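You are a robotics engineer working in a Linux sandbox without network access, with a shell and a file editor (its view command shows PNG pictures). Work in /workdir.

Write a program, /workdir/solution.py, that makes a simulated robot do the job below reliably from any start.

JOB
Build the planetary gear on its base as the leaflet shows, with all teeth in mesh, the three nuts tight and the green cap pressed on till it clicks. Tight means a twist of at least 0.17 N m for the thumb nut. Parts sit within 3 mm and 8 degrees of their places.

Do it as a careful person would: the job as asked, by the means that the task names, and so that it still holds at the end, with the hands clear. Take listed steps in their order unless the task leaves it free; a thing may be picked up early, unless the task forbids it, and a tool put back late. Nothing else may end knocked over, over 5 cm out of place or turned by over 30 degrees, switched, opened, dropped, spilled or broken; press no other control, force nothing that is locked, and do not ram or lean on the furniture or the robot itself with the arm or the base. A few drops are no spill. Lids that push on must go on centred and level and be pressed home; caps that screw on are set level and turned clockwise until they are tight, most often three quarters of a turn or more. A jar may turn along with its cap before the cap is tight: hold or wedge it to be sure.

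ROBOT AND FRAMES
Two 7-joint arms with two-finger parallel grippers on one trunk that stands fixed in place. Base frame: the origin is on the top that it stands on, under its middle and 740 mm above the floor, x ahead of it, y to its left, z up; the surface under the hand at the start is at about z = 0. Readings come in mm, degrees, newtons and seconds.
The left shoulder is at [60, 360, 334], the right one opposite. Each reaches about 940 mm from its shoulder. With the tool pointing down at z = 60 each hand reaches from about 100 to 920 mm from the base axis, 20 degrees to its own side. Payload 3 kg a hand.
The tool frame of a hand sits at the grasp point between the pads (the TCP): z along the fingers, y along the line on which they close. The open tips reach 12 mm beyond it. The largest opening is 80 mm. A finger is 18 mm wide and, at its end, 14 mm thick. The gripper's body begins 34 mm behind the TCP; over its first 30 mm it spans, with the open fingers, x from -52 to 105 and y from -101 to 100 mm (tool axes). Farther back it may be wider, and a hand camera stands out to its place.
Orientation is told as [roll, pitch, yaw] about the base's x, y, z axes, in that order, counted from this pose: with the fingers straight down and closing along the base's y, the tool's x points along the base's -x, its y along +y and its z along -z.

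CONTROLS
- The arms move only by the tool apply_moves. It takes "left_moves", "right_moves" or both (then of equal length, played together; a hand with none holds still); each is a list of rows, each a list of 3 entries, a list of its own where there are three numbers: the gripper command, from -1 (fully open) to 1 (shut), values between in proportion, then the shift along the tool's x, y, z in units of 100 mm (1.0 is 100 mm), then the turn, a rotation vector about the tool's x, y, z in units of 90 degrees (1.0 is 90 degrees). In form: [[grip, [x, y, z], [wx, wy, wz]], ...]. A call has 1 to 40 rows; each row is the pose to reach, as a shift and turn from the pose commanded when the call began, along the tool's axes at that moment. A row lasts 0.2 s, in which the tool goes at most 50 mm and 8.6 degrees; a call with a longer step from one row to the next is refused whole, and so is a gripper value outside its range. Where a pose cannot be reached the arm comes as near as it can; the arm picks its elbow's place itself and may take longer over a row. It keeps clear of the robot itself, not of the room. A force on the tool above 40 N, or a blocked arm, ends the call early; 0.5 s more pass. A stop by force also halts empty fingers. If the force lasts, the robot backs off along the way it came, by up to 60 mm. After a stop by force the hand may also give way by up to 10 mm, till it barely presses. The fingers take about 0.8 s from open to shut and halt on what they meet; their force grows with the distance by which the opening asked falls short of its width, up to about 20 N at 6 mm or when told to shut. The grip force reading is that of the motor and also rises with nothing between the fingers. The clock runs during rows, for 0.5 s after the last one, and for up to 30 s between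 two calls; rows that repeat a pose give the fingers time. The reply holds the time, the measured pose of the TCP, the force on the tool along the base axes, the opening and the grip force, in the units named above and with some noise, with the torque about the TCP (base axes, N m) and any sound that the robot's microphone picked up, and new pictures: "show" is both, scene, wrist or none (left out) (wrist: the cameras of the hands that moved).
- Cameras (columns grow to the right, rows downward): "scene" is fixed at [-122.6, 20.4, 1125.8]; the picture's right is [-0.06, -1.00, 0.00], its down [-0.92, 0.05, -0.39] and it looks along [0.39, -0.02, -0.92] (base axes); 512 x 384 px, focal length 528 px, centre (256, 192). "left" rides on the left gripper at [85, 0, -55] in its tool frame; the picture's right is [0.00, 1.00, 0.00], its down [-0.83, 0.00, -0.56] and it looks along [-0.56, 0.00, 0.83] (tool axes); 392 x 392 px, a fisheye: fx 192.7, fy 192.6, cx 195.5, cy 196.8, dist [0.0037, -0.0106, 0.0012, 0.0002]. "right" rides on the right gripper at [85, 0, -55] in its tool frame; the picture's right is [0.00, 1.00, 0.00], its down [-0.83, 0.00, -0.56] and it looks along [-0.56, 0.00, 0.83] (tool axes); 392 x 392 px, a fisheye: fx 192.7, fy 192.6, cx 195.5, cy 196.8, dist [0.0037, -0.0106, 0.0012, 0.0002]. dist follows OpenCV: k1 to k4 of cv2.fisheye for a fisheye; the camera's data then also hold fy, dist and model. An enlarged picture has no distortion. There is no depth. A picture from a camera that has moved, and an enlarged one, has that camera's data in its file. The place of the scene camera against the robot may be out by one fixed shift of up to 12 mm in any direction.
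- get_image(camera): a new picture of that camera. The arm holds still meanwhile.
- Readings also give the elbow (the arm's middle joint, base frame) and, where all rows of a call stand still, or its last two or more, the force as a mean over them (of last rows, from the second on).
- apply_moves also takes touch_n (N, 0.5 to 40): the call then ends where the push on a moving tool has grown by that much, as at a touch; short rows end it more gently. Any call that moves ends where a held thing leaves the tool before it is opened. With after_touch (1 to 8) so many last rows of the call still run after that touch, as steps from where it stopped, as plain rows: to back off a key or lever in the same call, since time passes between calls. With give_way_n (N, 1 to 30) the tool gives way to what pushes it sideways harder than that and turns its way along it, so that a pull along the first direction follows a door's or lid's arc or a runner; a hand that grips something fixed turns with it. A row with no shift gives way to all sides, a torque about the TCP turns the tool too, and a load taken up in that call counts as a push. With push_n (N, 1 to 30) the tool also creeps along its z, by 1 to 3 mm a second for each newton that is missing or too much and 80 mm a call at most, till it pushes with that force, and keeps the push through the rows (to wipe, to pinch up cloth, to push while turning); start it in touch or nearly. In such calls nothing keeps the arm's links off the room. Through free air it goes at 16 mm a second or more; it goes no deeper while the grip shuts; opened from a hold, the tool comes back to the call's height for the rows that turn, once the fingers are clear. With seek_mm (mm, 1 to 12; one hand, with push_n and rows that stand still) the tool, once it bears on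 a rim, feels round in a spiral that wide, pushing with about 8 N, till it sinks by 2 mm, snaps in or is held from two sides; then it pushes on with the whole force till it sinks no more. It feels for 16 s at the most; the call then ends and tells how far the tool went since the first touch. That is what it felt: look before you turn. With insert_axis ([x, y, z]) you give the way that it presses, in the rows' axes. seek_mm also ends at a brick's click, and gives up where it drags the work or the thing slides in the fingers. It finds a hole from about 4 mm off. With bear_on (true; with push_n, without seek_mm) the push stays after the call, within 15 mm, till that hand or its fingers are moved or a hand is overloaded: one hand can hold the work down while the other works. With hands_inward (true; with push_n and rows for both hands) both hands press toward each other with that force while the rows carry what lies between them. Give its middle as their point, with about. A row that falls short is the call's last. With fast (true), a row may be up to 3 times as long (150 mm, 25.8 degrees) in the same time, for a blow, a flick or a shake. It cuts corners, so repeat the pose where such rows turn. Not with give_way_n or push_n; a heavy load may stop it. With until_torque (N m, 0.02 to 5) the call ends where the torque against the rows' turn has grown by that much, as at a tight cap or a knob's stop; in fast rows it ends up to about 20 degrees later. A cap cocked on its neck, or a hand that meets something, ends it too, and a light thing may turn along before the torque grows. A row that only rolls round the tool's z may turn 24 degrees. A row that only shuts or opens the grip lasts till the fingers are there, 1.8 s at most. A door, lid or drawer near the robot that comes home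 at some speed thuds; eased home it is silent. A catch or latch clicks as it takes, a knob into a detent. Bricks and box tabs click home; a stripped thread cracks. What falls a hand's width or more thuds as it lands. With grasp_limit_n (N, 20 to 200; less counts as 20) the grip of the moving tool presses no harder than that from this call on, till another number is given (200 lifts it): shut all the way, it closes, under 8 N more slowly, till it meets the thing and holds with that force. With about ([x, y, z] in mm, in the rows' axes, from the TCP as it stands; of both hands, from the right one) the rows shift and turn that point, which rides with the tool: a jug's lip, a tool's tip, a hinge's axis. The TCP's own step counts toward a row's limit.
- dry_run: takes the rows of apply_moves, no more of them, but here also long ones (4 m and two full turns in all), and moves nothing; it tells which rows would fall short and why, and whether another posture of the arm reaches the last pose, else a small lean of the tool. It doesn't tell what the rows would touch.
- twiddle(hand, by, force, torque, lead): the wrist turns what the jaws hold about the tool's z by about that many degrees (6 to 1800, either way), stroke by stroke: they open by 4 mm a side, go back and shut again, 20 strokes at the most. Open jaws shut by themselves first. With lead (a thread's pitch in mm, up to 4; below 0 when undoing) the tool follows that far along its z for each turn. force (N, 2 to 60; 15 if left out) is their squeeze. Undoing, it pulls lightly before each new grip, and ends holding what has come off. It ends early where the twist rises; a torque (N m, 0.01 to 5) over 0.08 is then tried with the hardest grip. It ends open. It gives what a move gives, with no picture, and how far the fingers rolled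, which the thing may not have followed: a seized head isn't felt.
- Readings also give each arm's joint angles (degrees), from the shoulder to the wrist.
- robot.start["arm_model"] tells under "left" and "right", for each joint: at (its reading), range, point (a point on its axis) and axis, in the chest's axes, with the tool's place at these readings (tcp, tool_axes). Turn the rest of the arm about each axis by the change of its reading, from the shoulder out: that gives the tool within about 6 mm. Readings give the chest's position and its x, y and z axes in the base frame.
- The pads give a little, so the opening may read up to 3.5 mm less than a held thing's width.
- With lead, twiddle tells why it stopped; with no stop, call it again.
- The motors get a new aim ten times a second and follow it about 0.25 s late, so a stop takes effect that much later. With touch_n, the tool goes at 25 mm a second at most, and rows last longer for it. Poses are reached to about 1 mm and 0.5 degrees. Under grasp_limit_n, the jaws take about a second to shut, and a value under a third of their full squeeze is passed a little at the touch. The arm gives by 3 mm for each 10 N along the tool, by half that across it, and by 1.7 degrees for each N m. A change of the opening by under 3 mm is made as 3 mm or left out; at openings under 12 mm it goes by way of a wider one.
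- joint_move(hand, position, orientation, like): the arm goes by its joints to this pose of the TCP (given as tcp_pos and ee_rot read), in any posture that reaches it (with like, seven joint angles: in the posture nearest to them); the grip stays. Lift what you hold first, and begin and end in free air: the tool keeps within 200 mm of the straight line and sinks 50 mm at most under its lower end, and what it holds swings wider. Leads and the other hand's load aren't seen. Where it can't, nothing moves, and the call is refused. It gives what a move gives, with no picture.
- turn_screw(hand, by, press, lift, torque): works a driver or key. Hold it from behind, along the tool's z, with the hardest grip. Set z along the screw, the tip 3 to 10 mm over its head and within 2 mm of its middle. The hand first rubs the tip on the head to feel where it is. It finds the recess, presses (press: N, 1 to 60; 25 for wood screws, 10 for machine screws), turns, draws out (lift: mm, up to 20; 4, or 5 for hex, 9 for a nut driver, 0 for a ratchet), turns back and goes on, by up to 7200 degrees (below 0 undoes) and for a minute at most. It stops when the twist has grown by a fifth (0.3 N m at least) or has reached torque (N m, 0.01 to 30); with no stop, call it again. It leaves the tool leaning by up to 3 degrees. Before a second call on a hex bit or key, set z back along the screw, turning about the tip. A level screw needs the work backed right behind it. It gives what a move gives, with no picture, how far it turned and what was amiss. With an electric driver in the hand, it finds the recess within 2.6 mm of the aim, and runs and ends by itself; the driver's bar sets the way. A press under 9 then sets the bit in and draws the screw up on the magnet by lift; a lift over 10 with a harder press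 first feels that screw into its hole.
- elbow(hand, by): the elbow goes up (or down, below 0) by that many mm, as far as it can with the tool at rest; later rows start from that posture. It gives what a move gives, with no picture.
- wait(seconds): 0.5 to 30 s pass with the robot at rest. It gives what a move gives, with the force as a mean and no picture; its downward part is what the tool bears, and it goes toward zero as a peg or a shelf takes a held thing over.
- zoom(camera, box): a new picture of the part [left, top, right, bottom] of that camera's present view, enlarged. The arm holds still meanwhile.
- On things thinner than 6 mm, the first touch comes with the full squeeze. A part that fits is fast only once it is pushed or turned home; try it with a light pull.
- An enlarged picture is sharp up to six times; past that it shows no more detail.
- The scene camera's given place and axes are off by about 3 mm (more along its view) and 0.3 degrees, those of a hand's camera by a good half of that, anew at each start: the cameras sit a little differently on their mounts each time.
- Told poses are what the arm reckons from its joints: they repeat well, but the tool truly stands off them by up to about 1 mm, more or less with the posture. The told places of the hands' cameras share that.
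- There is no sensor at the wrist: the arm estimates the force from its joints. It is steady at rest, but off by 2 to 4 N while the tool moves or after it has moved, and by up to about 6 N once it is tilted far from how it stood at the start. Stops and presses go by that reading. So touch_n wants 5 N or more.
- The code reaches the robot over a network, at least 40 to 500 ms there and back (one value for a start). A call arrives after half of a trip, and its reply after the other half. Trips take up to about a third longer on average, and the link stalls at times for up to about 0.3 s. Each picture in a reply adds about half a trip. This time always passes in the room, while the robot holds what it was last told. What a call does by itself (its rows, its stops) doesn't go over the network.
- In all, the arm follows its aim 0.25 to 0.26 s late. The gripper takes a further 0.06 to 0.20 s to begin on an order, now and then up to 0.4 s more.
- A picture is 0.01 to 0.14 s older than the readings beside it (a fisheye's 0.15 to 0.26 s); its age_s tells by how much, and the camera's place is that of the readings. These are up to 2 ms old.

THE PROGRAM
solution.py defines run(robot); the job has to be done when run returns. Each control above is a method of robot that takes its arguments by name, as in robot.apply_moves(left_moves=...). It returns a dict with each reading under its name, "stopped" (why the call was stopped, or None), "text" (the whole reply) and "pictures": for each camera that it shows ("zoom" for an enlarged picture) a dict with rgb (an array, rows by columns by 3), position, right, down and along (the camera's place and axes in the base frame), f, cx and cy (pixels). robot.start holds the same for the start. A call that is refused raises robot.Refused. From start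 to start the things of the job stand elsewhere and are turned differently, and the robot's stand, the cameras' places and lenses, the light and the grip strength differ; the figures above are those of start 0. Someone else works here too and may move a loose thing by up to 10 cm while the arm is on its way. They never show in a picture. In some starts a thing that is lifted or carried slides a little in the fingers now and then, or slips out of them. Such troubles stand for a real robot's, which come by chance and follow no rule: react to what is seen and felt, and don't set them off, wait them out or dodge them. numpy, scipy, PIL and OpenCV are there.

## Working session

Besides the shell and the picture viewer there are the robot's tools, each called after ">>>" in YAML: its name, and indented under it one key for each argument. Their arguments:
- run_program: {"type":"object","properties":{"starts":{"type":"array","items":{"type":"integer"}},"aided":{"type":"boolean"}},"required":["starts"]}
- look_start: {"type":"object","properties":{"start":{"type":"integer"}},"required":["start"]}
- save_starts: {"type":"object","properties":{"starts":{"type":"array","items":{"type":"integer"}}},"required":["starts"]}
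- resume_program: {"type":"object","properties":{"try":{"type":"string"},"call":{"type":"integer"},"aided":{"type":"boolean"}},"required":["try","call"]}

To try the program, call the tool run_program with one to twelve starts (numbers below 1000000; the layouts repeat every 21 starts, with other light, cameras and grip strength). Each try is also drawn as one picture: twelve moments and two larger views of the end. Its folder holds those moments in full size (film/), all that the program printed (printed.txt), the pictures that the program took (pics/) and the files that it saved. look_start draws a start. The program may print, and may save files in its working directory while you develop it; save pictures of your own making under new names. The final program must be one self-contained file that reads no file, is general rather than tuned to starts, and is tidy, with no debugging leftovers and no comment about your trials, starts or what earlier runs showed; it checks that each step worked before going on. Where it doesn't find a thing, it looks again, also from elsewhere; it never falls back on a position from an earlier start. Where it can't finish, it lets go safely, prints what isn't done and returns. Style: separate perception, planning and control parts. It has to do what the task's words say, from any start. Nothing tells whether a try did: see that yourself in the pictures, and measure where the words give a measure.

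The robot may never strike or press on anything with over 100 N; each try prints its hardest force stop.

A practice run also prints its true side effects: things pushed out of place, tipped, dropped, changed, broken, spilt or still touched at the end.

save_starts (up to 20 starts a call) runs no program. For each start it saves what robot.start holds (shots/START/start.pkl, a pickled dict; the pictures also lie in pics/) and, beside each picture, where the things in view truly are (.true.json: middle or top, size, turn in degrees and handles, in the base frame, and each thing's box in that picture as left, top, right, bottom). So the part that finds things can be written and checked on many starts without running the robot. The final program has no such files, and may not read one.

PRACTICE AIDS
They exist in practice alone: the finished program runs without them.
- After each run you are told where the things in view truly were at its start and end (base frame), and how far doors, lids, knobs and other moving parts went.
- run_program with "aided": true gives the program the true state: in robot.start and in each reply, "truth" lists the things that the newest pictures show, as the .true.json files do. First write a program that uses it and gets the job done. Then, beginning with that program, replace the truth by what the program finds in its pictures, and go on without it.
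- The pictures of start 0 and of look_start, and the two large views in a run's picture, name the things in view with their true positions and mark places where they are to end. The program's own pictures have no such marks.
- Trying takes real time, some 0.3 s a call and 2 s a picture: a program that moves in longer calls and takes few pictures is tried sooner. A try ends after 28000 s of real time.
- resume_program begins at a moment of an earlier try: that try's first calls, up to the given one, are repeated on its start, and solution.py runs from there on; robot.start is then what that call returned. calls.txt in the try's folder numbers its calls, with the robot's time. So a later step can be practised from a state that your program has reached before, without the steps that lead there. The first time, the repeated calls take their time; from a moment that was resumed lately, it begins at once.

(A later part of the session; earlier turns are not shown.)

>>> run_program:
  starts: [300,301,302,303,304,305,306,307,308,309,310,311]

```text
start 300: the program ran to its end; ended at 73 s after 55 calls; force stops 9, the hardest at 42 N; side effects: none; picture: runs/025_start300/film.png
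truly, at the start (base frame, mm): bronze bush middle [466.0, 319.0, 5.0], turned -79.0 degrees; planet carrier middle [407.0, 193.0, 11.0], turned -101.0 degrees; ring gear middle [231.0, 217.0, 13.0], turned -101.0 degrees; planet gear middle [211.0, 378.0, 9.0], turned -116.0 degrees; planet gear middle [288.0, 352.0, 9.0], turned -75.0 degrees; planet gear middle [341.0, 447.0, 9.0], turned -103.0 degrees; sun gear middle [388.0, 285.0, 12.0], turned -73.0 degrees; planet carrier middle [346.0, -185.0, 11.0], turned -73.0 degrees; ring gear middle [182.0, -206.0, 13.0], turned -68.0 degrees; planet gear middle [205.0, -366.0, 9.0], turned -111.0 degrees; planet gear middle [377.0, -334.0, 9.0], turned -91.0 degrees; planet gear middle [219.0, -462.0, 9.0], turned -59.0 degrees; sun gear middle [384.0, -507.0, 12.0], turned -115.0 degrees; top bridge middle [530.0, -312.0, 8.0], turned -96.0 degrees; white handwheel middle [542.0, 370.0, 14.0], turned -95.0 degrees; thumb nut middle [424.0, 43.0, 7.0], turned -75.0 degrees
truly, at the end (base frame, mm): bronze bush middle [295.0, -10.0, 19.0], turned -77.0 degrees; planet carrier middle [407.0, 193.0, 11.0], turned -101.0 degrees; ring gear middle [231.0, 217.0, 13.0], turned -101.0 degrees; planet gear middle [211.0, 378.0, 9.0], turned -116.0 degrees; planet gear middle [288.0, 352.0, 9.0], turned -75.0 degrees; planet gear middle [341.0, 447.0, 9.0], turned -103.0 degrees; sun gear middle [388.0, 285.0, 12.0], turned -73.0 degrees; planet carrier middle [346.0, -185.0, 11.0], turned -73.0 degrees; ring gear middle [182.0, -206.0, 13.0], turned -68.0 degrees; planet gear middle [205.0, -366.0, 9.0], turned -111.0 degrees; planet gear middle [377.0, -334.0, 9.0], turned -91.0 degrees; planet gear middle [219.0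, -462.0, 9.0], turned -59.0 degrees; sun gear middle [384.0, -507.0, 12.0], turned -115.0 degrees; top bridge middle [530.0, -312.0, 8.0], turned -96.0 degrees; white handwheel middle [542.0, 370.0, 14.0], turned -95.0 degrees; thumb nut middle [424.0, 43.0, 7.0], turned -75.0 degrees
Trouble: the bush slipped in the fingers.
Trouble: the left arm was stopped: stopped in row 3 (left hand): the force on the tool passed its limit at 41 N (the readings are from after the stop); the commanded pose is now the measured one.
Trouble: the left arm was stopped: stopped in row 3 (left hand): the force on the tool passed its limit at 41 N (the readings are from after the stop); the commanded pose is now the measured one.
Trouble: the left arm was stopped: stopped in row 3 (left hand): the force on the tool passed its limit at 41 N (the readings are from after the stop); the commanded pose is now the measured one.
Trouble: the left arm was stopped: stopped in row 3 (left hand): the force on the tool passed its limit at 42 N (the readings are from after the stop); the commanded pose is now the measured one.
Trouble: the left arm was stopped: stopped in row 3 (left hand): the force on the tool passed its limit at 42 N (the readings are from after the stop); the commanded pose is now the measured one.
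Trouble: the left arm was stopped: stopped in row 3 (left hand): the force on the tool passed its limit at 41 N (the readings are from after the stop); the commanded pose is now the measured one.
Trouble while withdrawing: the left arm was stopped: stopped in row 3 (left hand): the force on the tool passed its limit at 40 N (the readings are from after the stop); the commanded pose is now the measured one.
Trouble while withdrawing: the left arm was stopped: stopped in row 3 (left hand): the force on the tool passed its limit at 41 N (the readings are from after the stop); the commanded pose is now the measured one.
Trouble while withdrawing: the left arm was stopped: stopped in row 4 (left hand): the force on the tool passed its limit at 42 N (the readings are from after the stop); the commanded pose is now the measured one.
Not done: stopped because the left arm was stopped: stopped in row 3 (left hand): the force on the tool passed its limit at 41 N (the readings are from after the stop); the commanded pose is now the measured one; not built in: bush, carrier 1, ring 1, planet 1a, planet 1b, planet 1c, sun 1, carrier 2, ring 2, planet 2a, planet 2b, planet 2c, sun 2, bridge, nut a, nut b, nut c, wheel, cap.

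start 301: the program ran to its end; ended at 1150 s after 447 calls; force stops 0; side effects: none; picture: runs/025_start301/film.png
truly, at the start (base frame, mm): bronze bush middle [577.0, 231.0, 5.0], turned -98.0 degrees; planet carrier middle [328.0, 209.0, 11.0], turned -77.0 degrees; ring gear middle [185.0, 201.0, 13.0], turned -87.0 degrees; planet gear middle [245.0, 346.0, 9.0], turned -55.0 degrees; planet gear middle [335.0, 306.0, 9.0], turned -58.0 degrees; planet gear middle [330.0, 438.0, 9.0], turned -117.0 degrees; sun gear middle [498.0, 280.0, 12.0], turned -109.0 degrees; planet carrier middle [400.0, -107.0, 11.0], turned -75.0 degrees; ring gear middle [216.0, -124.0, 13.0], turned -108.0 degrees; planet gear middle [240.0, -335.0, 9.0], turned -128.0 degrees; planet gear middle [343.0, -292.0, 9.0], turned -68.0 degrees; planet gear middle [402.0, -459.0, 9.0], turned -94.0 degrees; sun gear middle [321.0, -508.0, 12.0], turned -101.0 degrees; top bridge middle [472.0, -335.0, 8.0], turned -89.0 degrees; white handwheel middle [484.0, 362.0, 14.0], turned -102.0 degrees; thumb nut middle [426.0, 75.0, 7.0], turned -71.0 degrees
truly, at the end (base frame, mm): bronze bush middle [295.0, -10.0, 19.0], turned -87.0 degrees; planet carrier middle [286.0, -9.0, 59.0], turned -90.0 degrees; ring gear middle [221.0, 206.0, 13.0], turned -94.0 degrees; planet gear middle [245.0, 346.0, 9.0], turned -55.0 degrees; planet gear middle [313.0, 21.0, 38.0], turned -74.0 degrees; planet gear middle [330.0, 438.0, 9.0], turned -117.0 degrees; sun gear middle [295.0, -9.0, 41.0], turned -90.0 degrees; ring gear middle [303.0, -10.0, 27.0], turned -90.0 degrees; planet gear middle [240.0, -335.0, 9.0], turned -128.0 degrees; planet gear middle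 [259.0, -10.0, 38.0], turned -45.0 degrees; planet gear middle [313.0, -41.0, 38.0], turned -75.0 degrees; sun gear middle [321.0, -508.0, 12.0], turned -101.0 degrees; top bridge middle [472.0, -335.0, 8.0], turned -89.0 degrees; white handwheel middle [484.0, 362.0, 14.0], turned -102.0 degrees; thumb nut middle [426.0, 75.0, 7.0], turned -71.0 degrees; thumb nut middle [406.0, 371.0, 7.0], turned -128.0 degrees
Trouble: the right arm was stopped: stopped in row 6 (right hand): the held thing left the tool; the commanded pose is now the measured one.
Trouble: a ring is not where it was.
Trouble: no ring is within reach.
Trouble: a ring is not where it was.
Trouble: a ring is not where it was.
Trouble: no ring is within reach.
Trouble: a ring is not where it was.
Not done: stopped because a ring is not where it was; not built in: ring 2, planet 2a, planet 2b, planet 2c, sun 2, bridge, nut a, nut b, nut c, wheel, cap.

start 302: the program ran to its end; ended at 1075 s after 596 calls; force stops 0; side effects: none; picture: runs/025_start302/film.png
truly, at the start (base frame, mm): bronze bush middle [470.0, 121.0, 5.0], turned -100.0 degrees; planet carrier middle [381.0, 98.0, 11.0], turned -98.0 degrees; ring gear middle [150.0, 104.0, 13.0], turned -90.0 degrees; planet gear middle [284.0, 157.0, 9.0], turned -123.0 degrees; planet gear middle [314.0, 229.0, 9.0], turned -101.0 degrees; planet gear middle [287.0, 314.0, 9.0], turned -87.0 degrees; sun gear middle [381.0, 250.0, 12.0], turned -97.0 degrees; planet carrier middle [437.0, -250.0, 11.0], turned -80.0 degrees; ring gear middle [272.0, -340.0, 13.0], turned -85.0 degrees; planet gear middle [133.0, -447.0, 9.0], turned -76.0 degrees; planet gear middle [351.0, -470.0, 9.0], turned -84.0 degrees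; planet gear middle [296.0, -580.0, 9.0], turned -84.0 degrees; sun gear middle [359.0, -532.0, 12.0], turned -99.0 degrees; top bridge middle [482.0, -431.0, 8.0], turned -91.0 degrees; white handwheel middle [459.0, 244.0, 14.0], turned -89.0 degrees; thumb nut middle [473.0, -134.0, 7.0], turned -87.0 degrees
truly, at the end (base frame, mm): planet carrier middle [286.0, -110.0, 34.0], turned -90.0 degrees; ring gear middle [290.0, -102.0, 27.0], turned 30.0 degrees; planet gear middle [259.0, -110.0, 38.0], turned -105.0 degrees; planet gear middle [313.0, -79.0, 63.0], turned -104.0 degrees; planet gear middle [260.0, -110.0, 63.0], turned -75.0 degrees; sun gear middle [295.0, -111.0, 66.0], turned -91.0 degrees; planet carrier middle [286.0, -110.0, 59.0], turned -91.0 degrees; ring gear middle [303.0, -110.0, 51.0], turned -90.0 degrees; planet gear middle [313.0, -142.0, 63.0], turned -45.0 degrees; planet gear middle [313.0, -141.0, 38.0], turned -76.0 degrees; top bridge middle [313.0, -110.0, 72.0], turned -90.0 degrees; white handwheel middle [294.0, -111.0, 87.0], turned -91.0 degrees; thumb nut middle [258.0, -46.0, 86.0], turned -95.0 degrees; thumb nut middle [258.0, -174.0, 86.0], turned -99.0 degrees; thumb nut middle [369.0, -110.0, 86.0], turned -105.0 degrees; green centre cap middle [294.0, -111.0, 102.0], turned -70.0 degrees
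The gear is built.

start 303: the program ran to its end; ended at 1307 s after 698 calls; force stops 0; side effects: none; picture: runs/025_start303/film.png
truly, at the start (base frame, mm): bronze bush middle [459.0, 362.0, 5.0], turned -98.0 degrees; planet carrier middle [356.0, 237.0, 11.0], turned -86.0 degrees; ring gear middle [195.0, 208.0, 13.0], turned -69.0 degrees; planet gear middle [162.0, 425.0, 9.0], turned -124.0 degrees; planet gear middle [360.0, 469.0, 9.0], turned -115.0 degrees; planet gear middle [279.0, 427.0, 9.0], turned -99.0 degrees; sun gear middle [405.0, 351.0, 12.0], turned -96.0 degrees; planet carrier middle [431.0, -86.0, 11.0], turned -74.0 degrees; ring gear middle [178.0, -138.0, 13.0], turned -83.0 degrees; planet gear middle [153.0, -268.0, 9.0], turned -79.0 degrees; planet gear middle [219.0, -270.0, 9.0], turned -76.0 degrees; planet gear middle [292.0, -320.0, 9.0], turned -113.0 degrees; sun gear middle [282.0, -396.0, 12.0], turned -108.0 degrees; top bridge middle [492.0, -238.0, 8.0], turned -90.0 degrees; white handwheel middle [323.0, 350.0, 14.0], turned -86.0 degrees; thumb nut middle [436.0, 267.0, 7.0], turned -117.0 degrees
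truly, at the end (base frame, mm): planet carrier middle [287.0, 91.0, 59.0], turned -90.0 degrees; ring gear middle [304.0, 90.0, 51.0], turned -90.0 degrees; planet gear middle [260.0, 91.0, 63.0], turned -165.0 degrees; planet carrier middle [286.0, 91.0, 34.0], turned -90.0 degrees; ring gear middle [304.0, 90.0, 26.0], turned -90.0 degrees; planet gear middle [314.0, 122.0, 63.0], turned -74.0 degrees; planet gear middle [314.0, 60.0, 63.0], turned -76.0 degrees; planet gear middle [313.0, 60.0, 38.0], turned -105.0 degrees; sun gear middle [296.0, 90.0, 66.0], turned -90.0 degrees; top bridge middle [313.0, 90.0, 72.0], turned -90.0 degrees; white handwheel middle [295.0, 90.0, 87.0], turned -90.0 degrees; thumb nut middle [369.0, 90.0, 86.0], turned -152.0 degrees; thumb nut middle [258.0, 154.0, 86.0], turned -142.0 degrees; thumb nut middle [258.0, 26.0, 86.0], turned -125.0 degrees; green centre cap middle [295.0, 90.0, 104.0], turned -75.0 degrees
Trouble: the left arm was stopped: stopped in row 9 (left hand): the held thing left the tool; the commanded pose is now the measured one.
The gear is built.

start 304: the program ran to its end; ended at 1138 s after 628 calls; force stops 0; side effects: none; picture: runs/025_start304/film.png
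truly, at the start (base frame, mm): bronze bush middle [435.0, 197.0, 5.0], turned -65.0 degrees; planet carrier middle [319.0, 212.0, 11.0], turned -63.0 degrees; ring gear middle [177.0, 190.0, 13.0], turned -91.0 degrees; planet gear middle [251.0, 352.0, 9.0], turned -120.0 degrees; planet gear middle [350.0, 360.0, 9.0], turned -109.0 degrees; planet gear middle [169.0, 427.0, 9.0], turned -86.0 degrees; sun gear middle [501.0, 271.0, 12.0], turned -92.0 degrees; planet carrier middle [428.0, -108.0, 11.0], turned -105.0 degrees; ring gear middle [270.0, -183.0, 13.0], turned -83.0 degrees; planet gear middle [247.0, -302.0, 9.0], turned -89.0 degrees; planet gear middle [314.0, -344.0, 9.0], turned -103.0 degrees; planet gear middle [363.0, -441.0, 9.0], turned -116.0 degrees; sun gear middle [502.0, -464.0, 12.0], turned -117.0 degrees; top bridge middle [506.0, -327.0, 8.0], turned -98.0 degrees; white handwheel middle [501.0, 354.0, 14.0], turned -71.0 degrees; thumb nut middle [410.0, 31.0, 7.0], turned -122.0 degrees
truly, at the end (base frame, mm): bronze bush middle [295.0, -10.0, 18.0], turned -135.0 degrees; planet carrier middle [299.0, -17.0, 34.0], turned 30.0 degrees; ring gear middle [303.0, -10.0, 51.0], turned -90.0 degrees; planet gear middle [313.0, 21.0, 63.0], turned -133.0 degrees; planet gear middle [313.0, 22.0, 38.0], turned -135.0 degrees; planet gear middle [260.0, -10.0, 63.0], turned -105.0 degrees; sun gear middle [295.0, -11.0, 66.0], turned -91.0 degrees; planet carrier middle [287.0, -10.0, 59.0], turned -90.0 degrees; ring gear middle [303.0, -9.0, 26.0], turned -90.0 degrees; planet gear middle [313.0, -41.0, 63.0], turned -76.0 degrees; planet gear middle [313.0, -40.0, 38.0], turned -75.0 degrees; planet gear middle [259.0,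 -9.0, 38.0], turned -105.0 degrees; sun gear middle [295.0, -10.0, 41.0], turned -90.0 degrees; top bridge middle [313.0, -11.0, 72.0], turned -90.0 degrees; white handwheel middle [295.0, -11.0, 87.0], turned -91.0 degrees; thumb nut middle [258.0, 54.0, 86.0], turned 180.0 degrees
The gear is built.

start 305: the program ran to its end; ended at 1231 s after 666 calls; force stops 0; side effects: none; picture: runs/025_start305/film.png
truly, at the start (base frame, mm): bronze bush middle [556.0, 154.0, 5.0], turned -71.0 degrees; planet carrier middle [390.0, 85.0, 11.0], turned -81.0 degrees; ring gear middle [234.0, 103.0, 13.0], turned -110.0 degrees; planet gear middle [209.0, 239.0, 9.0], turned -71.0 degrees; planet gear middle [325.0, 240.0, 9.0], turned -71.0 degrees; planet gear middle [301.0, 346.0, 9.0], turned -119.0 degrees; sun gear middle [426.0, 217.0, 12.0], turned -101.0 degrees; planet carrier middle [410.0, -217.0, 11.0], turned -90.0 degrees; ring gear middle [255.0, -322.0, 13.0], turned -89.0 degrees; planet gear middle [282.0, -464.0, 9.0], turned -64.0 degrees; planet gear middle [243.0, -533.0, 9.0], turned -89.0 degrees; sun gear middle [399.0, -568.0, 12.0], turned -69.0 degrees; top bridge middle [459.0, -446.0, 8.0], turned -92.0 degrees; white handwheel middle [500.0, 248.0, 14.0], turned -79.0 degrees; thumb nut middle [430.0, -75.0, 7.0], turned -96.0 degrees; thumb nut middle [393.0, 309.0, 7.0], turned -100.0 degrees
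truly, at the end (base frame, mm): planet carrier middle [287.0, -110.0, 34.0], turned -90.0 degrees; ring gear middle [304.0, -110.0, 26.0], turned -90.0 degrees; planet gear middle [259.0, -110.0, 63.0], turned -75.0 degrees; planet gear middle [313.0, -79.0, 38.0], turned -134.0 degrees; planet gear middle [313.0, -79.0, 63.0], turned -136.0 degrees; sun gear middle [295.0, -110.0, 66.0], turned -90.0 degrees; planet carrier middle [286.0, -110.0, 59.0], turned -91.0 degrees; ring gear middle [304.0, -110.0, 51.0], turned -90.0 degrees; planet gear middle [260.0, -110.0, 38.0], turned -45.0 degrees; sun gear middle [295.0, -110.0, 41.0], turned -30.0 degrees; top bridge middle [314.0, -110.0, 72.0], turned -90.0 degrees; white handwheel middle [295.0, -110.0, 87.0], turned -89.0 degrees; thumb nut middle [258.0, -174.0, 86.0], turned -94.0 degrees; thumb nut middle [258.0, -46.0, 86.0], turned -157.0 degrees; thumb nut middle [369.0, -110.0, 86.0], turned -93.0 degrees; green centre cap middle [295.0, -110.0, 104.0], turned -57.0 degrees
Trouble: the fingers missed the ring.
The gear is built.

start 306: the program ran to its end; ended at 1177 s after 311 calls; force stops 0; side effects: none; picture: runs/025_start306/film.png
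truly, at the start (base frame, mm): bronze bush middle [402.0, 560.0, 5.0], turned -94.0 degrees; planet carrier middle [448.0, 386.0, 11.0], turned -85.0 degrees; ring gear middle [245.0, 374.0, 13.0], turned -99.0 degrees; planet gear middle [143.0, 505.0, 9.0], turned -62.0 degrees; planet gear middle [225.0, 510.0, 9.0], turned -125.0 degrees; planet gear middle [263.0, 645.0, 9.0], turned -103.0 degrees; sun gear middle [380.0, 485.0, 12.0], turned -96.0 degrees; planet carrier middle [439.0, 108.0, 11.0], turned -68.0 degrees; ring gear middle [171.0, -30.0, 13.0], turned -96.0 degrees; planet gear middle [299.0, -38.0, 9.0], turned -83.0 degrees; planet gear middle [392.0, -151.0, 9.0], turned -51.0 degrees; planet gear middle [309.0, -185.0, 9.0], turned -102.0 degrees; sun gear middle [255.0, -301.0, 12.0], turned -100.0 degrees; top bridge middle [543.0, -117.0, 8.0], turned -105.0 degrees; white handwheel middle [578.0, 509.0, 14.0], turned -117.0 degrees; thumb nut middle [367.0, 333.0, 7.0], turned -58.0 degrees
truly, at the end (base frame, mm): bronze bush middle [295.0, 191.0, 19.0], turned -95.0 degrees; planet carrier middle [299.0, 198.0, 34.0], turned 150.0 degrees; ring gear middle [245.0, 374.0, 13.0], turned -99.0 degrees; planet gear middle [143.0, 505.0, 9.0], turned -62.0 degrees; planet gear middle [225.0, 510.0, 9.0], turned -125.0 degrees; planet gear middle [312.0, 222.0, 38.0], turned -106.0 degrees; sun gear middle [329.0, 186.0, 37.0], turned -112.0 degrees; planet carrier middle [439.0, 108.0, 11.0], turned -68.0 degrees; ring gear middle [303.0, 190.0, 27.0], turned -90.0 degrees; planet gear middle [313.0, 158.0, 38.0], turned -17.0 degrees; planet gear middle [259.0, 190.0, 38.0], turned -45.0 degrees; planet gear middle [309.0, -185.0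, 9.0], turned -102.0 degrees; sun gear middle [255.0, -301.0, 12.0], turned -100.0 degrees; top bridge middle [543.0, -117.0, 8.0], turned -105.0 degrees; white handwheel middle [578.0, 509.0, 14.0], turned -117.0 degrees; thumb nut middle [367.0, 333.0, 7.0], turned -58.0 degrees
Trouble: the left arm was stopped: fell short.
Trouble: the left arm was stopped: fell short.
Trouble: the left arm was stopped: stopped in row 14 (left hand): the held thing left the tool; the commanded pose is now the measured one.
Trouble: no sun is within reach.
Trouble: no sun is within reach.
Trouble: no sun is within reach.
Trouble: no sun is within reach.
Not done: stopped because no sun is within reach; not built in: sun 1, carrier 2, ring 2, planet 2a, planet 2b, planet 2c, sun 2, bridge, nut a, nut b, nut c, wheel, cap.

start 307: the program ran to its end; ended at 1159 s after 683 calls; force stops 0; side effects: none; picture: runs/025_start307/film.png
truly, at the start (base frame, mm): bronze bush middle [417.0, 234.0, 5.0], turned -69.0 degrees; planet carrier middle [353.0, 136.0, 11.0], turned -118.0 degrees; ring gear middle [145.0, 191.0, 13.0], turned -59.0 degrees; planet gear middle [188.0, 366.0, 9.0], turned -82.0 degrees; planet gear middle [306.0, 239.0, 9.0], turned -116.0 degrees; planet gear middle [309.0, 405.0, 9.0], turned -77.0 degrees; sun gear middle [491.0, 273.0, 12.0], turned -108.0 degrees; planet carrier middle [391.0, -168.0, 11.0], turned -105.0 degrees; ring gear middle [197.0, -136.0, 13.0], turned -101.0 degrees; planet gear middle [185.0, -289.0, 9.0], turned -116.0 degrees; planet gear middle [266.0, -296.0, 9.0], turned -99.0 degrees; planet gear middle [357.0, -407.0, 9.0], turned -78.0 degrees; sun gear middle [418.0, -486.0, 12.0], turned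 -114.0 degrees; top bridge middle [496.0, -332.0, 8.0], turned -106.0 degrees; white handwheel middle [564.0, 280.0, 14.0], turned -93.0 degrees; thumb nut middle [465.0, 109.0, 7.0], turned -59.0 degrees
truly, at the end (base frame, mm): planet carrier middle [286.0, -10.0, 59.0], turned -90.0 degrees; ring gear middle [290.0, -17.0, 51.0], turned 150.0 degrees; planet gear middle [259.0, -10.0, 63.0], turned -106.0 degrees; planet gear middle [313.0, 21.0, 38.0], turned -134.0 degrees; planet gear middle [259.0, -10.0, 38.0], turned -105.0 degrees; sun gear middle [295.0, -10.0, 41.0], turned -150.0 degrees; planet carrier middle [286.0, -10.0, 34.0], turned -90.0 degrees; ring gear middle [304.0, -10.0, 27.0], turned -90.0 degrees; planet gear middle [313.0, 22.0, 63.0], turned -163.0 degrees; planet gear middle [313.0, -41.0, 63.0], turned -76.0 degrees; planet gear middle [313.0, -41.0, 38.0], turned -45.0 degrees; sun gear middle [296.0, -11.0, 66.0], turned -90.0 degrees; top bridge middle [314.0, -10.0, 72.0], turned -90.0 degrees; white handwheel middle [296.0, -11.0, 87.0], turned -90.0 degrees; thumb nut middle [258.0, -74.0, 86.0], turned -139.0 degrees; thumb nut middle [258.0, 54.0, 86.0], turned -132.0 degrees
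Trouble: the sun does not lie as it did.
Trouble: the sun slipped in the fingers.
The gear is built.

start 308: the program ran to its end; ended at 1209 s after 615 calls; force stops 0; side effects: none; picture: runs/025_start308/film.png
truly, at the start (base frame, mm): bronze bush middle [464.0, 289.0, 5.0], turned -87.0 degrees; planet carrier middle [373.0, 211.0, 11.0], turned -106.0 degrees; ring gear middle [191.0, 159.0, 13.0], turned -70.0 degrees; planet gear middle [241.0, 345.0, 9.0], turned -116.0 degrees; planet gear middle [338.0, 339.0, 9.0], turned -64.0 degrees; planet gear middle [343.0, 434.0, 9.0], turned -90.0 degrees; sun gear middle [414.0, 342.0, 12.0], turned -83.0 degrees; planet carrier middle [428.0, -178.0, 11.0], turned -108.0 degrees; ring gear middle [257.0, -166.0, 13.0], turned -67.0 degrees; planet gear middle [214.0, -315.0, 9.0], turned -82.0 degrees; planet gear middle [308.0, -376.0, 9.0], turned -90.0 degrees; planet gear middle [210.0, -419.0, 9.0], turned -84.0 degrees; sun gear middle [365.0, -466.0, 12.0], turned -69.0 degrees; top bridge middle [470.0, -331.0, 8.0], turned -88.0 degrees; white handwheel middle [529.0, 358.0, 14.0], turned -79.0 degrees; thumb nut middle [407.0, 12.0, 7.0], turned -90.0 degrees
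truly, at the end (base frame, mm): planet carrier middle [287.0, -10.0, 59.0], turned -90.0 degrees; ring gear middle [304.0, -10.0, 51.0], turned -90.0 degrees; planet gear middle [314.0, 22.0, 63.0], turned -134.0 degrees; planet gear middle [259.0, -10.0, 38.0], turned -75.0 degrees; planet gear middle [313.0, 21.0, 38.0], turned -105.0 degrees; ring gear middle [291.0, -3.0, 27.0], turned 30.0 degrees; planet gear middle [260.0, -10.0, 63.0], turned -105.0 degrees; planet gear middle [313.0, -41.0, 38.0], turned -44.0 degrees; planet gear middle [314.0, -41.0, 63.0], turned -76.0 degrees; sun gear middle [296.0, -10.0, 66.0], turned -29.0 degrees; top bridge middle [314.0, -10.0, 72.0], turned -90.0 degrees; white handwheel middle [295.0, -11.0, 87.0], turned -89.0 degrees; thumb nut middle [258.0, 54.0, 86.0], turned -137.0 degrees; thumb nut middle [369.0, -10.0, 86.0], turned -110.0 degrees; thumb nut middle [258.0, -74.0, 86.0], turned -88.0 degrees; green centre cap middle [295.0, -11.0, 102.0], turned -84.0 degrees
The gear is built.

start 309: the program ran to its end; ended at 1106 s after 662 calls; force stops 0; side effects: none; picture: runs/025_start309/film.png
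truly, at the start (base frame, mm): bronze bush middle [537.0, 280.0, 5.0], turned -112.0 degrees; planet carrier middle [386.0, 191.0, 11.0], turned -109.0 degrees; ring gear middle [182.0, 80.0, 13.0], turned -69.0 degrees; planet gear middle [161.0, 225.0, 9.0], turned -125.0 degrees; planet gear middle [268.0, 226.0, 9.0], turned -57.0 degrees; planet gear middle [259.0, 440.0, 9.0], turned -109.0 degrees; sun gear middle [391.0, 322.0, 12.0], turned -87.0 degrees; planet carrier middle [354.0, -170.0, 11.0], turned -119.0 degrees; ring gear middle [187.0, -154.0, 13.0], turned -117.0 degrees; planet gear middle [229.0, -344.0, 9.0], turned -80.0 degrees; planet gear middle [301.0, -349.0, 9.0], turned -118.0 degrees; planet gear middle [395.0, -473.0, 9.0], turned -118.0 degrees; sun gear middle [403.0, -401.0, 12.0], turned -87.0 degrees; top bridge middle [518.0, -327.0, 8.0], turned -86.0 degrees; white handwheel middle [517.0, 359.0, 14.0], turned -80.0 degrees; thumb nut middle [424.0, 73.0, 7.0], turned -66.0 degrees
truly, at the end (base frame, mm): planet carrier middle [287.0, -11.0, 59.0], turned -90.0 degrees; ring gear middle [291.0, -2.0, 27.0], turned 30.0 degrees; planet gear middle [314.0, -42.0, 63.0], turned -106.0 degrees; planet gear middle [260.0, -10.0, 38.0], turned -76.0 degrees; planet gear middle [314.0, 21.0, 63.0], turned -134.0 degrees; sun gear middle [296.0, -11.0, 66.0], turned -90.0 degrees; ring gear middle [291.0, -18.0, 51.0], turned 150.0 degrees; planet gear middle [260.0, -11.0, 63.0], turned -75.0 degrees; planet gear middle [314.0, -41.0, 38.0], turned -105.0 degrees; sun gear middle [296.0, -11.0, 41.0], turned -90.0 degrees; top bridge middle [314.0, -10.0, 72.0], turned -90.0 degrees; white handwheel middle [296.0, -11.0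, 87.0], turned -90.0 degrees; thumb nut middle [258.0, 54.0, 86.0], turned -51.0 degrees; thumb nut middle [369.0, -10.0, 86.0], turned -140.0 degrees; thumb nut middle [258.0, -74.0, 86.0], turned -138.0 degrees; green centre cap middle [296.0, -11.0, 102.0], turned -136.0 degrees
Trouble: the wheel does not lie as it did.
The gear is built.

start 310: the program ran to its end; ended at 1105 s after 638 calls; force stops 0; side effects: none; picture: runs/025_start310/film.png
truly, at the start (base frame, mm): bronze bush middle [501.0, 291.0, 5.0], turned -114.0 degrees; planet carrier middle [350.0, 194.0, 11.0], turned -103.0 degrees; ring gear middle [210.0, 102.0, 13.0], turned -89.0 degrees; planet gear middle [182.0, 352.0, 9.0], turned -63.0 degrees; planet gear middle [204.0, 223.0, 9.0], turned -80.0 degrees; planet gear middle [328.0, 352.0, 9.0], turned -111.0 degrees; sun gear middle [410.0, 298.0, 12.0], turned -94.0 degrees; planet carrier middle [433.0, -83.0, 11.0], turned -79.0 degrees; ring gear middle [255.0, -233.0, 13.0], turned -80.0 degrees; planet gear middle [128.0, -256.0, 9.0], turned -107.0 degrees; planet gear middle [376.0, -395.0, 9.0], turned -110.0 degrees; planet gear middle [212.0, -368.0, 9.0], turned -83.0 degrees; sun gear middle [375.0, -481.0, 12.0], turned -97.0 degrees; top bridge middle [541.0, -285.0, 8.0], turned -92.0 degrees; white handwheel middle [523.0, 368.0, 14.0], turned -91.0 degrees; thumb nut middle [442.0, 108.0, 7.0], turned -91.0 degrees
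truly, at the end (base frame, mm): ring gear middle [304.0, -10.0, 27.0], turned -90.0 degrees; planet gear middle [259.0, -10.0, 63.0], turned -75.0 degrees; planet gear middle [313.0, -41.0, 38.0], turned -75.0 degrees; planet gear middle [313.0, 21.0, 38.0], turned -105.0 degrees; planet carrier middle [286.0, -10.0, 59.0], turned -90.0 degrees; ring gear middle [304.0, -10.0, 51.0], turned -90.0 degrees; planet gear middle [313.0, 21.0, 63.0], turned -164.0 degrees; planet gear middle [259.0, -10.0, 38.0], turned -106.0 degrees; planet gear middle [313.0, -41.0, 63.0], turned -75.0 degrees; sun gear middle [296.0, -11.0, 66.0], turned -30.0 degrees; top bridge middle [314.0, -10.0, 72.0], turned -90.0 degrees; white handwheel middle [296.0, -11.0, 87.0], turned -90.0 degrees; thumb nut middle [258.0, 54.0, 86.0], turned -141.0 degrees; thumb nut middle [369.0, -10.0, 86.0], turned -149.0 degrees; thumb nut middle [258.0, -74.0, 86.0], turned -107.0 degrees; green centre cap middle [296.0, -11.0, 102.0], turned -99.0 degrees
The gear is built.

start 311: the program ran to its end; ended at 1143 s after 648 calls; force stops 0; side effects: none; picture: runs/025_start311/film.png
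truly, at the start (base frame, mm): bronze bush middle [343.0, 272.0, 5.0], turned -93.0 degrees; planet carrier middle [322.0, 119.0, 11.0], turned -83.0 degrees; ring gear middle [145.0, 196.0, 13.0], turned -103.0 degrees; planet gear middle [196.0, 338.0, 9.0], turned -72.0 degrees; planet gear middle [284.0, 300.0, 9.0], turned -95.0 degrees; planet gear middle [179.0, 422.0, 9.0], turned -77.0 degrees; sun gear middle [416.0, 292.0, 12.0], turned -112.0 degrees; planet carrier middle [414.0, -115.0, 11.0], turned -95.0 degrees; ring gear middle [258.0, -185.0, 13.0], turned -73.0 degrees; planet gear middle [212.0, -353.0, 9.0], turned -91.0 degrees; planet gear middle [302.0, -357.0, 9.0], turned -78.0 degrees; planet gear middle [200.0, -447.0, 9.0], turned -92.0 degrees; sun gear middle [448.0, -475.0, 12.0], turned -79.0 degrees; top bridge middle [458.0, -338.0, 8.0], turned -84.0 degrees; white handwheel middle [575.0, 316.0, 14.0], turned -124.0 degrees; thumb nut middle [406.0, 174.0, 7.0], turned -77.0 degrees
truly, at the end (base frame, mm): planet carrier middle [286.0, -10.0, 34.0], turned -89.0 degrees; ring gear middle [303.0, -10.0, 51.0], turned -90.0 degrees; planet gear middle [313.0, 21.0, 63.0], turned -74.0 degrees; planet gear middle [312.0, 21.0, 38.0], turned -105.0 degrees; planet gear middle [259.0, -10.0, 63.0], turned -105.0 degrees; sun gear middle [295.0, -11.0, 66.0], turned -151.0 degrees; planet carrier middle [286.0, -11.0, 59.0], turned -90.0 degrees; ring gear middle [303.0, -10.0, 27.0], turned -90.0 degrees; planet gear middle [313.0, -42.0, 63.0], turned -105.0 degrees; planet gear middle [259.0, -10.0, 38.0], turned -75.0 degrees; sun gear middle [295.0, -10.0, 41.0], turned -89.0 degrees; top bridge middle [313.0, -10.0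, 72.0], turned -90.0 degrees; white handwheel middle [295.0, -11.0, 87.0], turned -150.0 degrees; thumb nut middle [369.0, -10.0, 86.0], turned -99.0 degrees; thumb nut middle [258.0, 54.0, 86.0], turned -130.0 degrees; thumb nut middle [258.0, -74.0, 86.0], turned -89.0 degrees
Trouble: the planet does not lie as it did.
The gear is built.
```

```bash
cd /workdir/runs; ls 025_start300 025_start300/pics 025_start300/film; cat 025_start300/calls.txt | tr '\n' ';' | cut -c1-2500
```

```text
025_start300:
calls.txt
film
film.png
pics
printed.txt
solution.py

025_start300/film:
00_0s.png
01_6s.png
02_20s.png
03_25s.png
04_33s.png
05_38s.png
06_50s.png
07_55s.png
08_61s.png
09_66s.png
10_72s.png
11_73s.png

025_start300/pics:
000_left.json
000_left.png
000_right.json
000_right.png
000_scene.json
000_scene.png
005_left.json
005_left.png
006_right.json
006_right.png
013_zoom.json
013_zoom.png
023_zoom.json
023_zoom.png
033_zoom.json
033_zoom.png
1 1.5 s apply_moves;2 3.6 s apply_moves;3 6.0 s apply_moves;4 6.1 s get_image;5 6.9 s get_image;6 20.0 s apply_moves;7 21.4 s joint_move;8 21.4 s dry_run;9 25.1 s apply_moves;10 25.1 s zoom;11 27.3 s apply_moves;12 32.7 s apply_moves;13 34.1 s joint_move;14 34.1 s dry_run;15 34.2 s dry_run;16 34.2 s dry_run;17 38.0 s apply_moves;18 38.1 s zoom;19 38.3 s dry_run;20 38.3 s dry_run;21 40.3 s apply_moves;22 41.2 s apply_moves;23 42.6 s apply_moves;24 44.5 s apply_moves;25 48.7 s apply_moves;26 49.5 s apply_moves;27 49.5 s zoom;28 50.7 s apply_moves;29 51.6 s apply_moves;30 53.6 s apply_moves;31 54.6 s apply_moves;32 54.8 s dry_run;33 55.9 s apply_moves;34 56.9 s apply_moves;35 57.1 s dry_run;36 58.2 s apply_moves;37 59.2 s apply_moves;38 59.4 s dry_run;39 60.5 s apply_moves;40 61.5 s apply_moves;41 61.7 s dry_run;42 62.9 s apply_moves;43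 63.8 s apply_moves;44 64.0 s dry_run;45 65.2 s apply_moves;46 66.1 s apply_moves;47 66.3 s dry_run;48 67.5 s apply_moves;49 68.4 s apply_moves;50 68.6 s dry_run;51 69.8 s apply_moves;52 70.7 s apply_moves;53 70.9 s dry_run;54 72.1 s apply_moves;55 73.3 s apply_moves;
```

View /workdir/runs/025_start300/film.png

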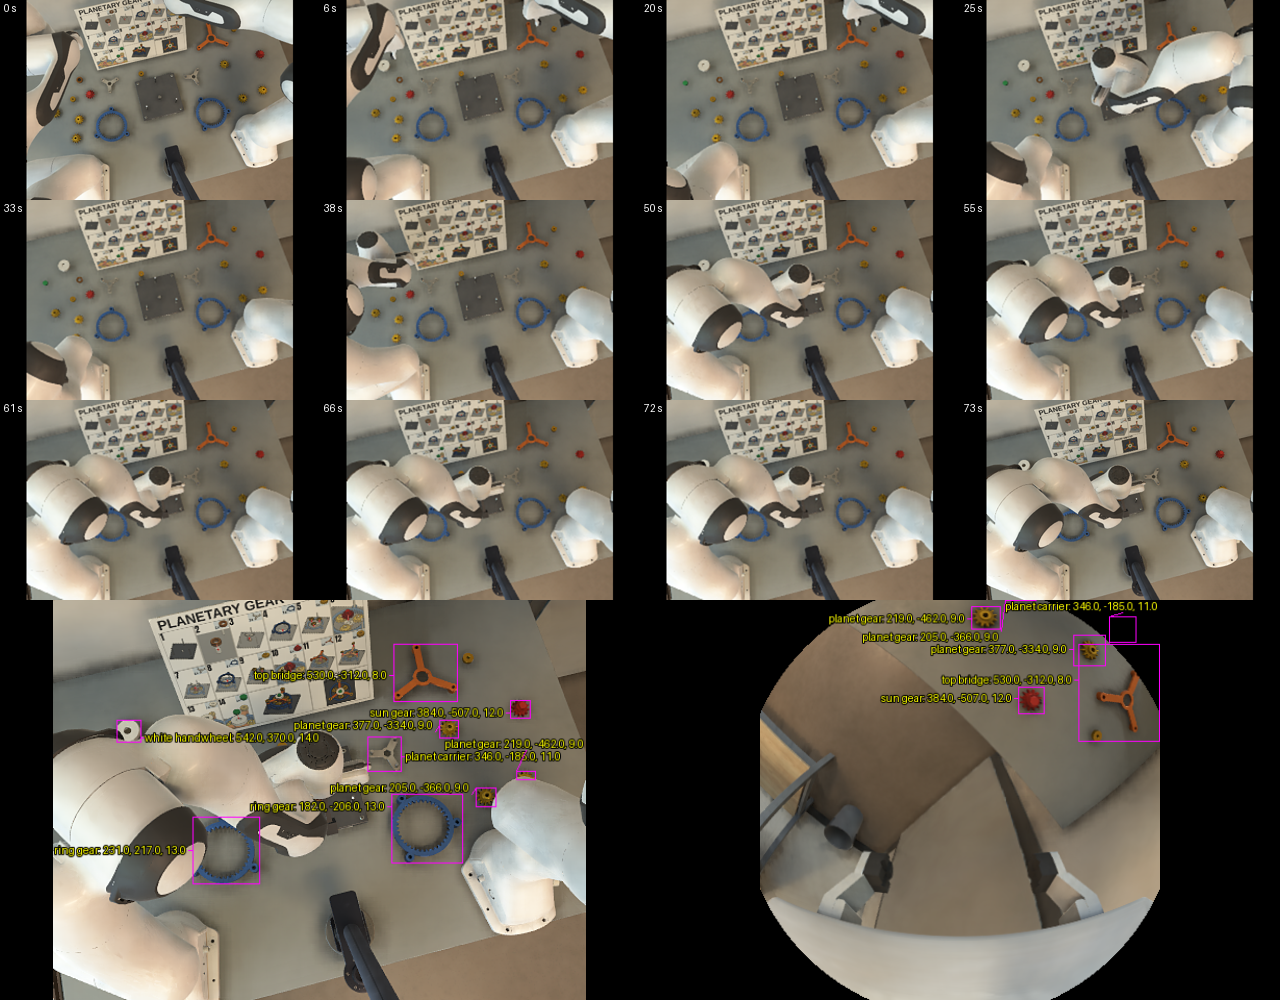

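View /workdir/runs/025_start301/film.png

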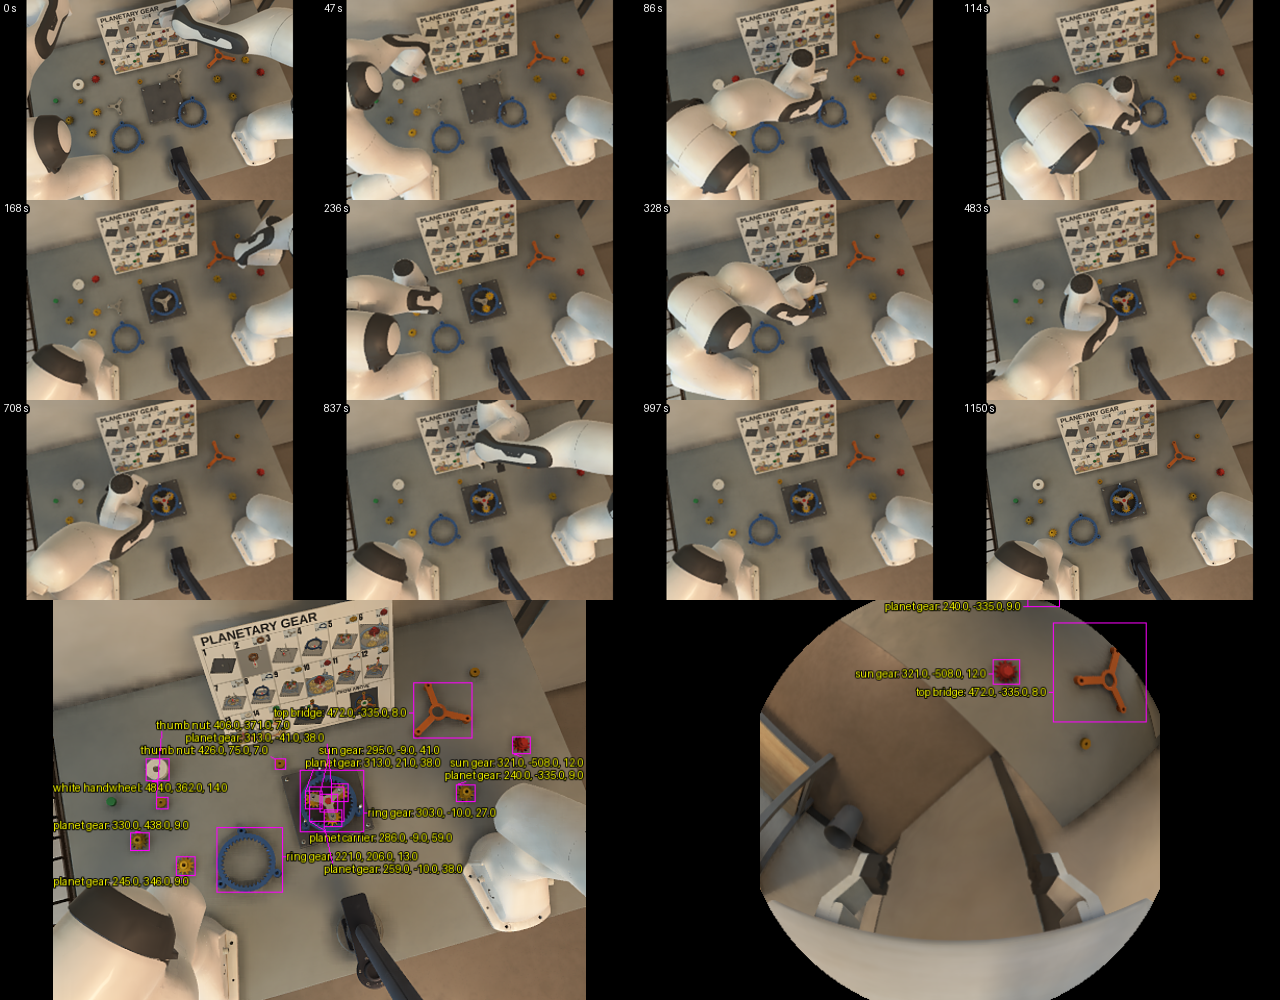

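View /workdir/runs/025_start306/film.png

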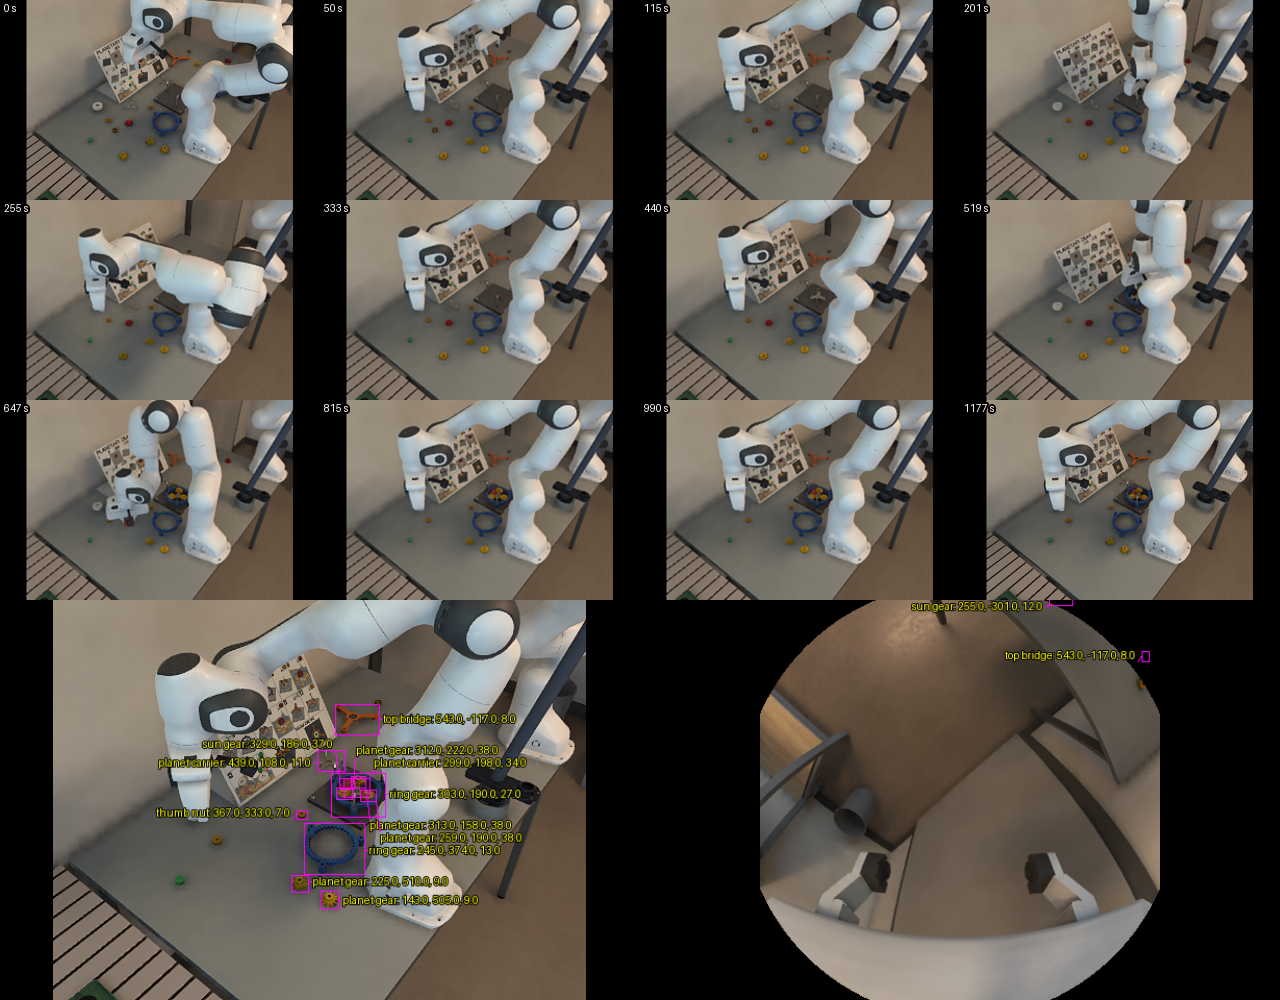

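```bash
cd /workdir/runs; ls 025_start301/pics | grep png | tr '\n' ' '; echo; ls 025_start306/pics | grep png | tr '\n' ' '; echo; cat 025_start301/pics/$(ls 025_start301/pics | grep zoom.json | tail -n 1); echo; awk '{print $1,$2,$4}' 025_start301/calls.txt | sed -n 205,290p | tr '\n' ';'; cat /workdir/dev/mont.py
```

```text
000_left.png 000_right.png 000_scene.png 005_left.png 006_right.png 013_zoom.png 021_zoom.png 040_zoom.png 051_zoom.png 062_zoom.png 067_zoom.png 078_zoom.png 085_zoom.png 094_zoom.png 100_zoom.png 110_left.png 121_zoom.png 131_zoom.png 142_zoom.png 154_zoom.png 162_zoom.png 172_zoom.png 185_zoom.png 194_zoom.png 204_zoom.png 219_zoom.png 228_zoom.png 238_zoom.png 248_zoom.png 254_zoom.png 263_zoom.png 273_zoom.png 282_zoom.png 297_left.png 301_left.png 306_left.png 310_zoom.png 315_left.png 316_right.png 322_left.png 326_zoom.png 331_left.png 335_zoom.png 340_left.png 341_right.png 344_left.png 348_right.png 351_left.png 355_right.png 358_left.png 362_right.png 366_right.png 370_right.png 376_left.png 377_right.png 382_left.png 386_zoom.png 391_left.png 395_zoom.png 399_left.png 400_right.png 404_left.png 407_right.png 410_left.png 414_right.png 417_left.png 421_right.png 425_right.png 429_right.png 436_left.png 440_zoom.png 444_left.png 445_right.png 449_left.png 452_right.png 455_left.png 458_right.png 462_left.png 465_right.png 469_right.png 473_right.png 478_left.png 479_right.png 485_left.png 489_zoom.png 493_left.png 497_zoom.png 
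000_left.png 000_right.png 000_scene.png 005_left.png 006_right.png 011_left.png 017_right.png 021_left.png 025_right.png 029_left.png 033_right.png 038_zoom.png 044_zoom.png 054_zoom.png 069_left.png 070_right.png 074_left.png 079_right.png 083_left.png 087_right.png 091_left.png 095_right.png 102_zoom.png 112_zoom.png 120_zoom.png 130_left.png 140_left.png 149_zoom.png 158_zoom.png 167_zoom.png 179_zoom.png 184_zoom.png 194_zoom.png 205_zoom.png 214_zoom.png 223_zoom.png 235_zoom.png 243_zoom.png 257_zoom.png 261_zoom.png 266_zoom.png 270_zoom.png 275_left.png 276_right.png 280_left.png 283_right.png 287_left.png 291_right.png 295_left.png 298_right.png 302_left.png 303_right.png 306_left.png 309_right.png 313_left.png 316_right.png 319_left.png 323_right.png 327_left.png 328_right.png 332_left.png 335_right.png 338_left.png 342_right.png 345_left.png 348_right.png 
{"position": [343.9, 192.1, 217.6], "right": [0.7062, -0.708, 0.0035], "down": [-0.585, -0.5808, 0.5661], "along": [-0.3987, -0.4019, -0.8243], "f": 393.3, "cx": 403.1, "cy": 329.7, "age_s": 0.235}
205 295.0 apply_moves;206 295.1 zoom;207 296.9 apply_moves;208 297.9 apply_moves;209 299.9 apply_moves;210 300.9 apply_moves;211 301.7 apply_moves;212 302.7 apply_moves;213 304.1 apply_moves;214 304.2 dry_run;215 306.4 apply_moves;216 306.5 zoom;217 307.0 dry_run;218 307.1 dry_run;219 307.2 dry_run;220 310.4 apply_moves;221 310.5 zoom;222 310.9 dry_run;223 311.0 dry_run;224 313.2 apply_moves;225 314.2 apply_moves;226 316.2 apply_moves;227 318.0 apply_moves;228 321.9 apply_moves;229 322.7 apply_moves;230 322.8 zoom;231 325.1 apply_moves;232 326.4 apply_moves;233 328.4 apply_moves;234 329.2 apply_moves;235 330.7 apply_moves;236 332.1 apply_moves;237 332.2 dry_run;238 334.4 apply_moves;239 334.5 zoom;240 337.2 apply_moves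;241 342.4 apply_moves;242 343.6 joint_move;243 343.7 dry_run;244 343.8 dry_run;245 343.9 dry_run;246 350.8 apply_moves;247 350.9 zoom;248 351.6 dry_run;249 351.7 dry_run;250 353.9 apply_moves;251 354.9 apply_moves;252 356.9 apply_moves;253 358.4 apply_moves;254 360.5 apply_moves;255 361.5 apply_moves;256 364.1 apply_moves;257 370.0 apply_moves;258 370.1 dry_run;259 375.0 apply_moves;260 376.3 apply_moves;261 376.4 get_image;262 376.5 dry_run;263 380.2 apply_moves;264 381.0 apply_moves;265 381.1 get_image;266 410.2 dry_run;267 414.0 apply_moves;268 414.8 apply_moves;269 414.9 get_image;270 415.1 dry_run;271 418.7 apply_moves;272 419.5 apply_moves;273 419.6 zoom;274 433.9 apply_moves;275 439.3 apply_moves;276 443.5 apply_moves;277 443.6 get_image;278 444.5 get_image;279 454.6 apply_moves;280 454.8 dry_run;281 458.0 apply_moves;282 458.8 apply_moves;283 458.9 get_image;284 459.1 dry_run;285 462.7 apply_moves;286 463.5 apply_moves;287 463.6 zoom;288 478.4 dry_run;289 482.0 apply_moves;290 482.8 apply_moves;import sys,glob,cv2,numpy as np
# usage: mont.py run pattern... -> pics/m1.png
run=glob.glob(f'/workdir/runs/{sys.argv[1]}*')[0]
cols=int(sys.argv[2]); fs=[f for p in sys.argv[3:] for f in sorted(glob.glob(f'{run}/L*{p}*.jpg'))]
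size=min(784,1568//cols)
ims=[cv2.resize(cv2.imread(f),(size,size),interpolation=cv2.INTER_AREA) for f in fs]
while len(ims)%cols: ims.append(ims[0]*0)
cv2.imwrite('/workdir/pics/m1.png',np.vstack([np.hstack(ims[i:i+cols]) for i in range(0,len(ims),cols)]))
```

```bash
cd /workdir/dev; cat > pm.py <<'EOF'
import sys,glob,cv2,numpy as np
run=f'/workdir/runs/{sys.argv[1]}/pics'; cols=int(sys.argv[2]); size=min(784,1568//cols)
ims=[]
for p in sys.argv[3:]:
    im=cv2.resize(cv2.imread(glob.glob(f'{run}/{p}*.png')[0]),(size,size),interpolation=cv2.INTER_CUBIC); cv2.putText(im,p,(4,16),0,.6,(0,255,0),2); ims.append(im)
while len(ims)%cols: ims.append(ims[0]*0)
cv2.imwrite('/workdir/pics/m1.png',np.vstack([np.hstack(ims[i:i+cols]) for i in range(0,len(ims),cols)]))
EOF
python3 pm.py 025_start301 3 282 297 301 306 310 315; cp ../pics/m1.png ../pics/m2.png; python3 pm.py 025_start306 4 005 006 011 017 038 044 054 069 235 243 257 261
```

```text
(no output)
```

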